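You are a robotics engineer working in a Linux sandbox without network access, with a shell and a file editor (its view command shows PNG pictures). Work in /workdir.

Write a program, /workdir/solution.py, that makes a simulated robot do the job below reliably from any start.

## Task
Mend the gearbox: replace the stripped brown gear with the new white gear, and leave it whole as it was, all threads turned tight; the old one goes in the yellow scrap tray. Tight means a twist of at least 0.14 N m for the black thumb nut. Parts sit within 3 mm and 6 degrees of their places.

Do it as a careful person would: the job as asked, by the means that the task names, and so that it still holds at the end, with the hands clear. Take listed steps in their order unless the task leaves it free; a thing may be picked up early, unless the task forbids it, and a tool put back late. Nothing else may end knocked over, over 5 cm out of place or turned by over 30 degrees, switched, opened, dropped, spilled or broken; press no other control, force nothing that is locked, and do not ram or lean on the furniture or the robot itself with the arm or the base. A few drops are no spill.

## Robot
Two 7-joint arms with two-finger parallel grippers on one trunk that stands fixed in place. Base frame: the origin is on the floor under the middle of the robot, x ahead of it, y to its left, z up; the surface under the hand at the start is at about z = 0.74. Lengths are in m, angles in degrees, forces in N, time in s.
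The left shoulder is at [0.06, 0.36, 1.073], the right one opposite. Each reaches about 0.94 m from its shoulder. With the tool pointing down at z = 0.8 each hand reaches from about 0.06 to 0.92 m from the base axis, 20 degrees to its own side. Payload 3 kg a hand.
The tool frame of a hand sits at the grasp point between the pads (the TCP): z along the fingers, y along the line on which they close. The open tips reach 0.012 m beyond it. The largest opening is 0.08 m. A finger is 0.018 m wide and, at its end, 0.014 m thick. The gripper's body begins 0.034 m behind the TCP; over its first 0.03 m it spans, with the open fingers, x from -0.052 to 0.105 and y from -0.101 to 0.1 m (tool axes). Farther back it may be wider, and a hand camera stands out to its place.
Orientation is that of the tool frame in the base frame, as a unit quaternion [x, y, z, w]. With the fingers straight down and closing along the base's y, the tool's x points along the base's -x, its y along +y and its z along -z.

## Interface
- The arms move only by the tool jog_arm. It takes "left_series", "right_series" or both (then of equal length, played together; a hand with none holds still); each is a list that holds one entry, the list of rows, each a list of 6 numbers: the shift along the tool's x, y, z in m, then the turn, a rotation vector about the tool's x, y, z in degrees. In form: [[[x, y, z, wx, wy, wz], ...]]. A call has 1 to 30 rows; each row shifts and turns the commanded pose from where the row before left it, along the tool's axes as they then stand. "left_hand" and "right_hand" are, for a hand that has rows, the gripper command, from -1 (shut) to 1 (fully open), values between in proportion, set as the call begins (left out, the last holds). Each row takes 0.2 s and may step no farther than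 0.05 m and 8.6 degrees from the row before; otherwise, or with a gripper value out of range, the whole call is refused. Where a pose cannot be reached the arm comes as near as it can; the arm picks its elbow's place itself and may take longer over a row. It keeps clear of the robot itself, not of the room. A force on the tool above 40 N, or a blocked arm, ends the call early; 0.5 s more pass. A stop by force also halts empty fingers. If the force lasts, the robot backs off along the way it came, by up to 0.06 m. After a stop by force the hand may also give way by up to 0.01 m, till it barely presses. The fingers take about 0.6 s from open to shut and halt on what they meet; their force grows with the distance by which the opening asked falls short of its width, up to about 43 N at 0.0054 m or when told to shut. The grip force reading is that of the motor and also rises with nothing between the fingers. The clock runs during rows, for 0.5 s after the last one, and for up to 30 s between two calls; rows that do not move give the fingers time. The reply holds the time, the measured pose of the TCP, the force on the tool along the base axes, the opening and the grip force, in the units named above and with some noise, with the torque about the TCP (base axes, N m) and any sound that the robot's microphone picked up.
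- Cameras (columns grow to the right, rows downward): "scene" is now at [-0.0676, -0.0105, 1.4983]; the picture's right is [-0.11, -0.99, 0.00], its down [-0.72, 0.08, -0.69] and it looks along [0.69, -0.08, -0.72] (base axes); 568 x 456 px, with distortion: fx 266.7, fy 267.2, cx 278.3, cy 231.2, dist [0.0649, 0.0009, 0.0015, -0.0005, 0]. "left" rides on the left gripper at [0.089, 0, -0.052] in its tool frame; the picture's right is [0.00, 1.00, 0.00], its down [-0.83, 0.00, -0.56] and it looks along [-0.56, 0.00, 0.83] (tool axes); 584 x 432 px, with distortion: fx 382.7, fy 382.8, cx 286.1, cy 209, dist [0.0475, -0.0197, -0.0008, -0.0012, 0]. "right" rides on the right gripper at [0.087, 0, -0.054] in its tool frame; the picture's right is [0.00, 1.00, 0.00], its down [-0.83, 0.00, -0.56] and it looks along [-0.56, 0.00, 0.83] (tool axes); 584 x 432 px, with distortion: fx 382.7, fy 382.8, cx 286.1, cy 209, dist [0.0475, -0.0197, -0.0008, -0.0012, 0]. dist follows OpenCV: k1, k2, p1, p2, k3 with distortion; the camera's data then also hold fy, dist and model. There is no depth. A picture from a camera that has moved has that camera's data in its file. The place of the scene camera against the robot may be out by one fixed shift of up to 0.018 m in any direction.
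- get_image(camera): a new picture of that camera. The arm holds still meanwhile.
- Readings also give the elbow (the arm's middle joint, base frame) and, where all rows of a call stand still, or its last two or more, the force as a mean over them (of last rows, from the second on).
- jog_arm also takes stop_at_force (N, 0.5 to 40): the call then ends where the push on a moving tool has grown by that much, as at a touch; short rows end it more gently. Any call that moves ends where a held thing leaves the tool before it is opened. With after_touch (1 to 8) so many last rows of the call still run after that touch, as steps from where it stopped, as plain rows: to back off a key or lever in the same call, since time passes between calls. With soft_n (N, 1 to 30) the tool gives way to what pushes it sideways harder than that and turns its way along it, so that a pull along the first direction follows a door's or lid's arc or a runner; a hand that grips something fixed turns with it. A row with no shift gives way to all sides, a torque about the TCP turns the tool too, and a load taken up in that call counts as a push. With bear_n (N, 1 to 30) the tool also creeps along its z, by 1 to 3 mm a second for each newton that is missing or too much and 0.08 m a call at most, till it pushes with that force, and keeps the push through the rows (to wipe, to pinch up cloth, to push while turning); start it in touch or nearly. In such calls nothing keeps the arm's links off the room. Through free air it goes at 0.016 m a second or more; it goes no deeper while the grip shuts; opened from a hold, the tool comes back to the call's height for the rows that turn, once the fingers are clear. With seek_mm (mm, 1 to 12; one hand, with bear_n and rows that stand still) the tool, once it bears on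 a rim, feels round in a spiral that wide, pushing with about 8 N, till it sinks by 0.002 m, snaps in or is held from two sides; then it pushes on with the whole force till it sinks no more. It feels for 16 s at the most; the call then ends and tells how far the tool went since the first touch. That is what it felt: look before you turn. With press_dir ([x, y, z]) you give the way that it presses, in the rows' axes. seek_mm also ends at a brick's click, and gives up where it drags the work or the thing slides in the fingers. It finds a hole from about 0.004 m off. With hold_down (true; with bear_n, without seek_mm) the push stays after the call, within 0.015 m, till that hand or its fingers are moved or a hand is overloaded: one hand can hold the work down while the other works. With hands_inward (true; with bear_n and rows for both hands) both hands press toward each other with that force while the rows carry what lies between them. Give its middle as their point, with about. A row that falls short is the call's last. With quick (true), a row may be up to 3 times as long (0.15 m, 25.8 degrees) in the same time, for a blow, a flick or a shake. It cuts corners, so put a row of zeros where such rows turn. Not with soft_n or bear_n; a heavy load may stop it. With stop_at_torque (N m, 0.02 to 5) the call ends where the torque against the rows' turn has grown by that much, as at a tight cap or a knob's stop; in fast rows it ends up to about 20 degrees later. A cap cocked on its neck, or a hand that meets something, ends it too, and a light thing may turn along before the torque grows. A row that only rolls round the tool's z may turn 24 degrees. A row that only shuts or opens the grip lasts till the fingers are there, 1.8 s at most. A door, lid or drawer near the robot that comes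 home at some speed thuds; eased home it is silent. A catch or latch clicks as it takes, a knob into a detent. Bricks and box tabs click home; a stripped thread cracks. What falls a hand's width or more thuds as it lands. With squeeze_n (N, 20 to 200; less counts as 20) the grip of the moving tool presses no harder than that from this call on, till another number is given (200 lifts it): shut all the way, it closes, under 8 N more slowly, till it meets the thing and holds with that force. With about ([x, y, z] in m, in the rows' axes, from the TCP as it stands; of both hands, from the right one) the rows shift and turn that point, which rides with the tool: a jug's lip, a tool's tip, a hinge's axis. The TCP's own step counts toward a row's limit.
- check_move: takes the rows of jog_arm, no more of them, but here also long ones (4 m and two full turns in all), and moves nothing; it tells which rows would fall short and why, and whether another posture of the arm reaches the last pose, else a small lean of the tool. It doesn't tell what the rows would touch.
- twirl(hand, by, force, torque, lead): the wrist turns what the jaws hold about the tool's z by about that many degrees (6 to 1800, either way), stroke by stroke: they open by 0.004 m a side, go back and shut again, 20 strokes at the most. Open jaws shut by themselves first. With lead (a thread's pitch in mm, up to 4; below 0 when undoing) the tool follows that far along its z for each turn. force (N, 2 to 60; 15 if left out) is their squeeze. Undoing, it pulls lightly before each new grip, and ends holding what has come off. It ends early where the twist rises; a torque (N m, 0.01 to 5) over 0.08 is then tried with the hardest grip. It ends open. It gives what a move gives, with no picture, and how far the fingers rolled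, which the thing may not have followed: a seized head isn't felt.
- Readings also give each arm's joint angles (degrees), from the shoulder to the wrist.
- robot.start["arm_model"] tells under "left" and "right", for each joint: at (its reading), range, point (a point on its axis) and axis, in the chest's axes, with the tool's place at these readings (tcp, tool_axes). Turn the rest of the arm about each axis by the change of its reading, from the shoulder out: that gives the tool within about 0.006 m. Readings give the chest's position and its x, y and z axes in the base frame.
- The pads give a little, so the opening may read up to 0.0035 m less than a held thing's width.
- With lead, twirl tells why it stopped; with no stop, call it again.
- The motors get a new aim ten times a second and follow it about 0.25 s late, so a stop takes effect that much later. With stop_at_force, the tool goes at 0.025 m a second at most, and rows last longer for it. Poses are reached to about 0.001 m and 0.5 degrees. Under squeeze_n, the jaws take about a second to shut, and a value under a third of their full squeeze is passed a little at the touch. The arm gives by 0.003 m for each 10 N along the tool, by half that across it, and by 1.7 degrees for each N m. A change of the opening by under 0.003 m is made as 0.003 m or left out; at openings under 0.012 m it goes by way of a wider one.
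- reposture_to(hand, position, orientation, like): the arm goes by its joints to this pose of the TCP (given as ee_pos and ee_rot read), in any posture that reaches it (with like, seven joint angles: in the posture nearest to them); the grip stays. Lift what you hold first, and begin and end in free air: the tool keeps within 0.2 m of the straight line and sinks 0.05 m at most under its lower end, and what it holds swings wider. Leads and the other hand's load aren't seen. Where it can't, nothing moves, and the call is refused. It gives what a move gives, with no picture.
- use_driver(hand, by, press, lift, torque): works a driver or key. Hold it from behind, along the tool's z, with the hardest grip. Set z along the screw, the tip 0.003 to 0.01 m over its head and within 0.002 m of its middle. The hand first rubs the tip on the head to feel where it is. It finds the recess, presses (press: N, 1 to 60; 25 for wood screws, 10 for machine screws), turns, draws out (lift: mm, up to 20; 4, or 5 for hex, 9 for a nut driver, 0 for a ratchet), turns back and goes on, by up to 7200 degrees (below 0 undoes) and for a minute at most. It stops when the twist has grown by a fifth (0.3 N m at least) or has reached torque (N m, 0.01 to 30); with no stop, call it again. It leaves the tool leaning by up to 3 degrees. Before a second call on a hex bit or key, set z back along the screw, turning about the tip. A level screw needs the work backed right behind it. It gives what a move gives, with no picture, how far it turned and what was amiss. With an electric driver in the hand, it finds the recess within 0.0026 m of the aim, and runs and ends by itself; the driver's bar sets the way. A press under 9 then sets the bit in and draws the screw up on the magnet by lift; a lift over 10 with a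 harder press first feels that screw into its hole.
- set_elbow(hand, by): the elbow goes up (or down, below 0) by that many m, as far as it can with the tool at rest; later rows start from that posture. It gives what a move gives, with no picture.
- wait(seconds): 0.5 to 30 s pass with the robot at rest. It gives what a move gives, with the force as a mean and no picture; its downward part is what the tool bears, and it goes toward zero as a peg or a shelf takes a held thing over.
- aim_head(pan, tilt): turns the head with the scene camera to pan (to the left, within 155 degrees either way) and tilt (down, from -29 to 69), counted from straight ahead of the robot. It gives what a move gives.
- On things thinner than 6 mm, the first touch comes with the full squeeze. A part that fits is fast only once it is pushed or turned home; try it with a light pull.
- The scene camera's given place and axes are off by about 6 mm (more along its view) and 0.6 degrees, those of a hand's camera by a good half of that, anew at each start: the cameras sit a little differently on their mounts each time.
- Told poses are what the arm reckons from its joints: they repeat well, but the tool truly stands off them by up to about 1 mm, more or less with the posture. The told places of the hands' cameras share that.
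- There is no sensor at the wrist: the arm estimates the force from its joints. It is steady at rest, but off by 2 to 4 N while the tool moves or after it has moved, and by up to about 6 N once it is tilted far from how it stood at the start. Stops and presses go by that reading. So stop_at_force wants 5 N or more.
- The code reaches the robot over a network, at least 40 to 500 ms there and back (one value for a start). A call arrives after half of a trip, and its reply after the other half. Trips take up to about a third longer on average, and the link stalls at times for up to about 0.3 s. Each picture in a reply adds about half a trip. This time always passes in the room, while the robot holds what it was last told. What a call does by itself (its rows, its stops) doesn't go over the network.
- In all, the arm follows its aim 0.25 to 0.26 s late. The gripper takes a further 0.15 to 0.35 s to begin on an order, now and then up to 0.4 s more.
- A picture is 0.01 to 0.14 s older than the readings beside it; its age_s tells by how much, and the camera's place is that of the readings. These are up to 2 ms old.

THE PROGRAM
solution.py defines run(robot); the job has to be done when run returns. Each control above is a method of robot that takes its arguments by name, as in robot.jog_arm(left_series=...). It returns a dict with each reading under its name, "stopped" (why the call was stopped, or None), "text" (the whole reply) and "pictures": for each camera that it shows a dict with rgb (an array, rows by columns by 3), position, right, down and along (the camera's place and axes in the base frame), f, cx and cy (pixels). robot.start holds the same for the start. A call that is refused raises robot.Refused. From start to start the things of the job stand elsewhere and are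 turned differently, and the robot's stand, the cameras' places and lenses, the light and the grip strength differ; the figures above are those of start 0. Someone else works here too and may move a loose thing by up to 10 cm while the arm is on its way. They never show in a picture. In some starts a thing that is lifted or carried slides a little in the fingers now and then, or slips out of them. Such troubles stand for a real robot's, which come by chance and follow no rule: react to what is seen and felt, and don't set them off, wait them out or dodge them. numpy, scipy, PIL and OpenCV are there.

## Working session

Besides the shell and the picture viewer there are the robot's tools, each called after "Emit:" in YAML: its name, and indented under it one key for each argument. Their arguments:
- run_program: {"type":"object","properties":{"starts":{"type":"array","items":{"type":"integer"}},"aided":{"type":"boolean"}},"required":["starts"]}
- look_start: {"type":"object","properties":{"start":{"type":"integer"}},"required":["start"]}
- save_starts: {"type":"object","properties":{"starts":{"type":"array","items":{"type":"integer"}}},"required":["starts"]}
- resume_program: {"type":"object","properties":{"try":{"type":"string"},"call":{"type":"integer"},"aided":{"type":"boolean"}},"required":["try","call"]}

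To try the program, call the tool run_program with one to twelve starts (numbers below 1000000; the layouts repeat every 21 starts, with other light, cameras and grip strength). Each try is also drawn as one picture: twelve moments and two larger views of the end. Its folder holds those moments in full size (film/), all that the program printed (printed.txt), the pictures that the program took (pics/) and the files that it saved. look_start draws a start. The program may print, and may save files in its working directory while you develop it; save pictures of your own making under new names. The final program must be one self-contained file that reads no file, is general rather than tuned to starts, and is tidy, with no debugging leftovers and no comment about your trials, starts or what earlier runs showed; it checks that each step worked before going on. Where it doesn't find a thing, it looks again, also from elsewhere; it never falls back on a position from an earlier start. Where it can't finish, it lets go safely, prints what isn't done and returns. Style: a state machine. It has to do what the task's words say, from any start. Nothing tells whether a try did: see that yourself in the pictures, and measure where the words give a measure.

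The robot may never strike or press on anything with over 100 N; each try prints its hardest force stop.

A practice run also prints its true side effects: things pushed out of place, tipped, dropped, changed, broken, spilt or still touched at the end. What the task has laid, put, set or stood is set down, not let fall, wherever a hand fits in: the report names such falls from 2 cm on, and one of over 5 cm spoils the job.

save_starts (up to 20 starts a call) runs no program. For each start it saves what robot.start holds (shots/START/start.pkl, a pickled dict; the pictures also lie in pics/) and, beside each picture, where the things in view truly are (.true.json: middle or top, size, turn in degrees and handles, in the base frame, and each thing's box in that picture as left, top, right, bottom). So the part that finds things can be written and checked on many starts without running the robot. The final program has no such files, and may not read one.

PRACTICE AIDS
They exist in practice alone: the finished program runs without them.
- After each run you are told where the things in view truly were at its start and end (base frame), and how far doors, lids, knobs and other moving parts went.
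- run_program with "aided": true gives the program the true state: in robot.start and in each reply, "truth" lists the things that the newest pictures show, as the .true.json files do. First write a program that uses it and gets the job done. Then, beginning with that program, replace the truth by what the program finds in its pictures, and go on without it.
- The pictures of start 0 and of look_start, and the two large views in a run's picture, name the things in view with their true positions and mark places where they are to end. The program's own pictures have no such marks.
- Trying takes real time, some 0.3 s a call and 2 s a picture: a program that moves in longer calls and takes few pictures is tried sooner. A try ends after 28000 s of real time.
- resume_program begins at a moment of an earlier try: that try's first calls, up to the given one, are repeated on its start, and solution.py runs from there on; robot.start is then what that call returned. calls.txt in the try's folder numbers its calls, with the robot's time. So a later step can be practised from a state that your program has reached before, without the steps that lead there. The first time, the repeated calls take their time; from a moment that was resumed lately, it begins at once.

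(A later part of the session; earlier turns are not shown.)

Emit:
resume_program:
  try: "runs/036_start5031"
  call: 138
  aided: true

```text
start 5031: the program ran to its end; ended at 598 s after 2 calls; force stops 0; side effects: none; picture: runs/037_start5031/film.png
truly, at the start (base frame, m): new white gear middle [0.798, 0.16, 0.751], turned -97.0 degrees; large green gear middle [0.785, 0.021, 0.766], turned -90.0 degrees; clear gearbox cover middle [0.785, 0.028, 0.788], turned -90.0 degrees; black thumb nut middle [0.785, -0.022, 0.79], turned -90.0 degrees; stripped brown gear middle [0.785, 0.052, 0.765], turned -90.0 degrees; scrap top [0.733, -0.128, 0.744], turned -60.0 degrees; yellow scrap tray middle [0.733, -0.128, 0.751], turned -60.0 degrees; front carton flap middle [0.928, 0.387, 0.825], turned to 25.0 degrees (shut 180.0, open 0.0); green block middle [0.893, 0.246, 0.752], turned -39.0 degrees; white block middle [0.888, 0.194, 0.752], turned -22.0 degrees; orange block middle [0.893, 0.142, 0.752], turned -5.0 degrees; red block middle [0.935, 0.25, 0.752], turned -90.0 degrees; yellow block middle [0.94, 0.198, 0.752], turned -73.0 degrees; cross screwdriver middle [0.895, -0.11, 0.755], turned -82.0 degrees; right carton flap middle [1.002, 0.306, 0.827], turned to 38.0 degrees (shut 180.0, open 0.0)
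truly, at the end (base frame, m): new white gear middle [0.785, 0.052, 0.765], turned -41.0 degrees; large green gear middle [0.785, 0.021, 0.766], turned -105.0 degrees; clear gearbox cover middle [0.785, 0.028, 0.788], turned -90.0 degrees; black thumb nut middle [0.785, -0.022, 0.79], turned 104.0 degrees; stripped brown gear middle [0.732, -0.127, 0.755], turned -76.0 degrees; scrap top [0.733, -0.128, 0.744], turned -60.0 degrees; yellow scrap tray middle [0.733, -0.128, 0.751], turned -60.0 degrees; cross screwdriver middle [0.895, -0.11, 0.755], turned -82.0 degrees; orange block middle [0.893, 0.142, 0.752], turned -5.0 degrees; blue block middle [0.935, 0.146, 0.752], turned -56.0 degrees; white block middle [0.888, 0.194, 0.752], turned -22.0 degrees; yellow block middle [0.94, 0.198, 0.752], turned -73.0 degrees; green block middle [0.893, 0.246, 0.752], turned -39.0 degrees; red block middle [0.935, 0.25, 0.752], turned -90.0 degrees; right carton flap middle [1.002, 0.306, 0.827], turned to 38.0 degrees (shut 180.0, open 0.0); front carton flap middle [0.928, 0.387, 0.825], turned to 25.0 degrees (shut 180.0, open 0.0)
truly, parts that move: front carton flap turns from 180 (shut) to 0 (open) degrees: 25 at the start, 25 to 25 on the way, 25 at the end; right carton flap turns from 180 (shut) to 0 (open) degrees: 38 at the start, 38 to 38 on the way, 38 at the end; belt speed dial turns from -120 (shut) to 120 (open) degrees: 0 at the start, 0 to 0 on the way, 0 at the end; belt toggle switch turns from 0 (shut) to 25 (open) degrees: 0 at the start, 0 to 0 on the way, 0 at the end; parts scale tare button slides from 0 (shut) to 2 (open) mm: -0 at the start, -0 to -0 on the way, -0 at the end
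stopped: the twist at the wrist rose to the torque asked for
left new white gear [0.785, 0.052, 0.765] tilt 0
left large green gear [0.785, 0.021, 0.766] tilt 0
left clear gearbox cover [0.785, 0.028, 0.788] tilt 0
left black thumb nut [0.785, -0.022, 0.79] tilt 0
left stripped brown gear [0.732, -0.127, 0.755] tilt 0
right new white gear [0.785, 0.052, 0.765] tilt 0
right large green gear [0.785, 0.021, 0.766] tilt 0
right clear gearbox cover [0.785, 0.028, 0.788] tilt 0
right black thumb nut [0.785, -0.022, 0.79] tilt 0
right stripped brown gear [0.732, -0.127, 0.755] tilt 0
```

```bash
cd /workdir && cp tmp/final_v36.py solution.py && md5sum solution.py runs/036_start5033/solution.py && grep -nE "truth|open\(|pickle|_log" solution.py; head -22 solution.py; cat runs/036_*/printed.txt | sort | uniq -c; cat runs/032_*/printed.txt | sort | uniq -c
```

```text
87441670170b4b21d9355a1327547b63  solution.py
87441670170b4b21d9355a1327547b63  runs/036_start5033/solution.py
"""Mend the gearbox: swap the stripped brown gear for the new white one and close the box again.

The hand cameras find each part by its colours and then measure it by fitting its outline.
A state machine takes the box apart, scraps the old gear and builds the box up again; every
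step looks before it acts and checks its outcome, and a step that fails is begun anew. A part
that has been moved or has slipped out of the fingers is searched for, and stood up if need be.

Poses are 4 x 4 matrices in the base frame, lengths are in m and angles in degrees.
"""
import re
from collections import Counter, namedtuple
from enum import Enum
from functools import cached_property, lru_cache
from itertools import product

import cv2
import numpy as np
from scipy.optimize import minimize
from scipy.spatial import ConvexHull
from scipy.spatial.transform import Rotation

MM = 0.001
     12 The gearbox is mended.
      1 While trying to fit the green gear: the fingers have not closed on the green gear.
      1 While trying to take the cover off: the cover has slipped out of the fingers.
     12 The gearbox is mended.
      1 While trying to find the gearbox, the white gear and the tray: the left camera does not show the gearbox clearly.
      1 While trying to fit the white gear: the fingers have not closed on the white gear.
      1 While trying to lay the thumb nut aside: the nut has slipped out of the fingers.
      1 While trying to start the thumb nut on its stud: the fingers have not closed on the nut.
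      2 While trying to take the green gear out: the green gear has slipped out of the fingers.
```

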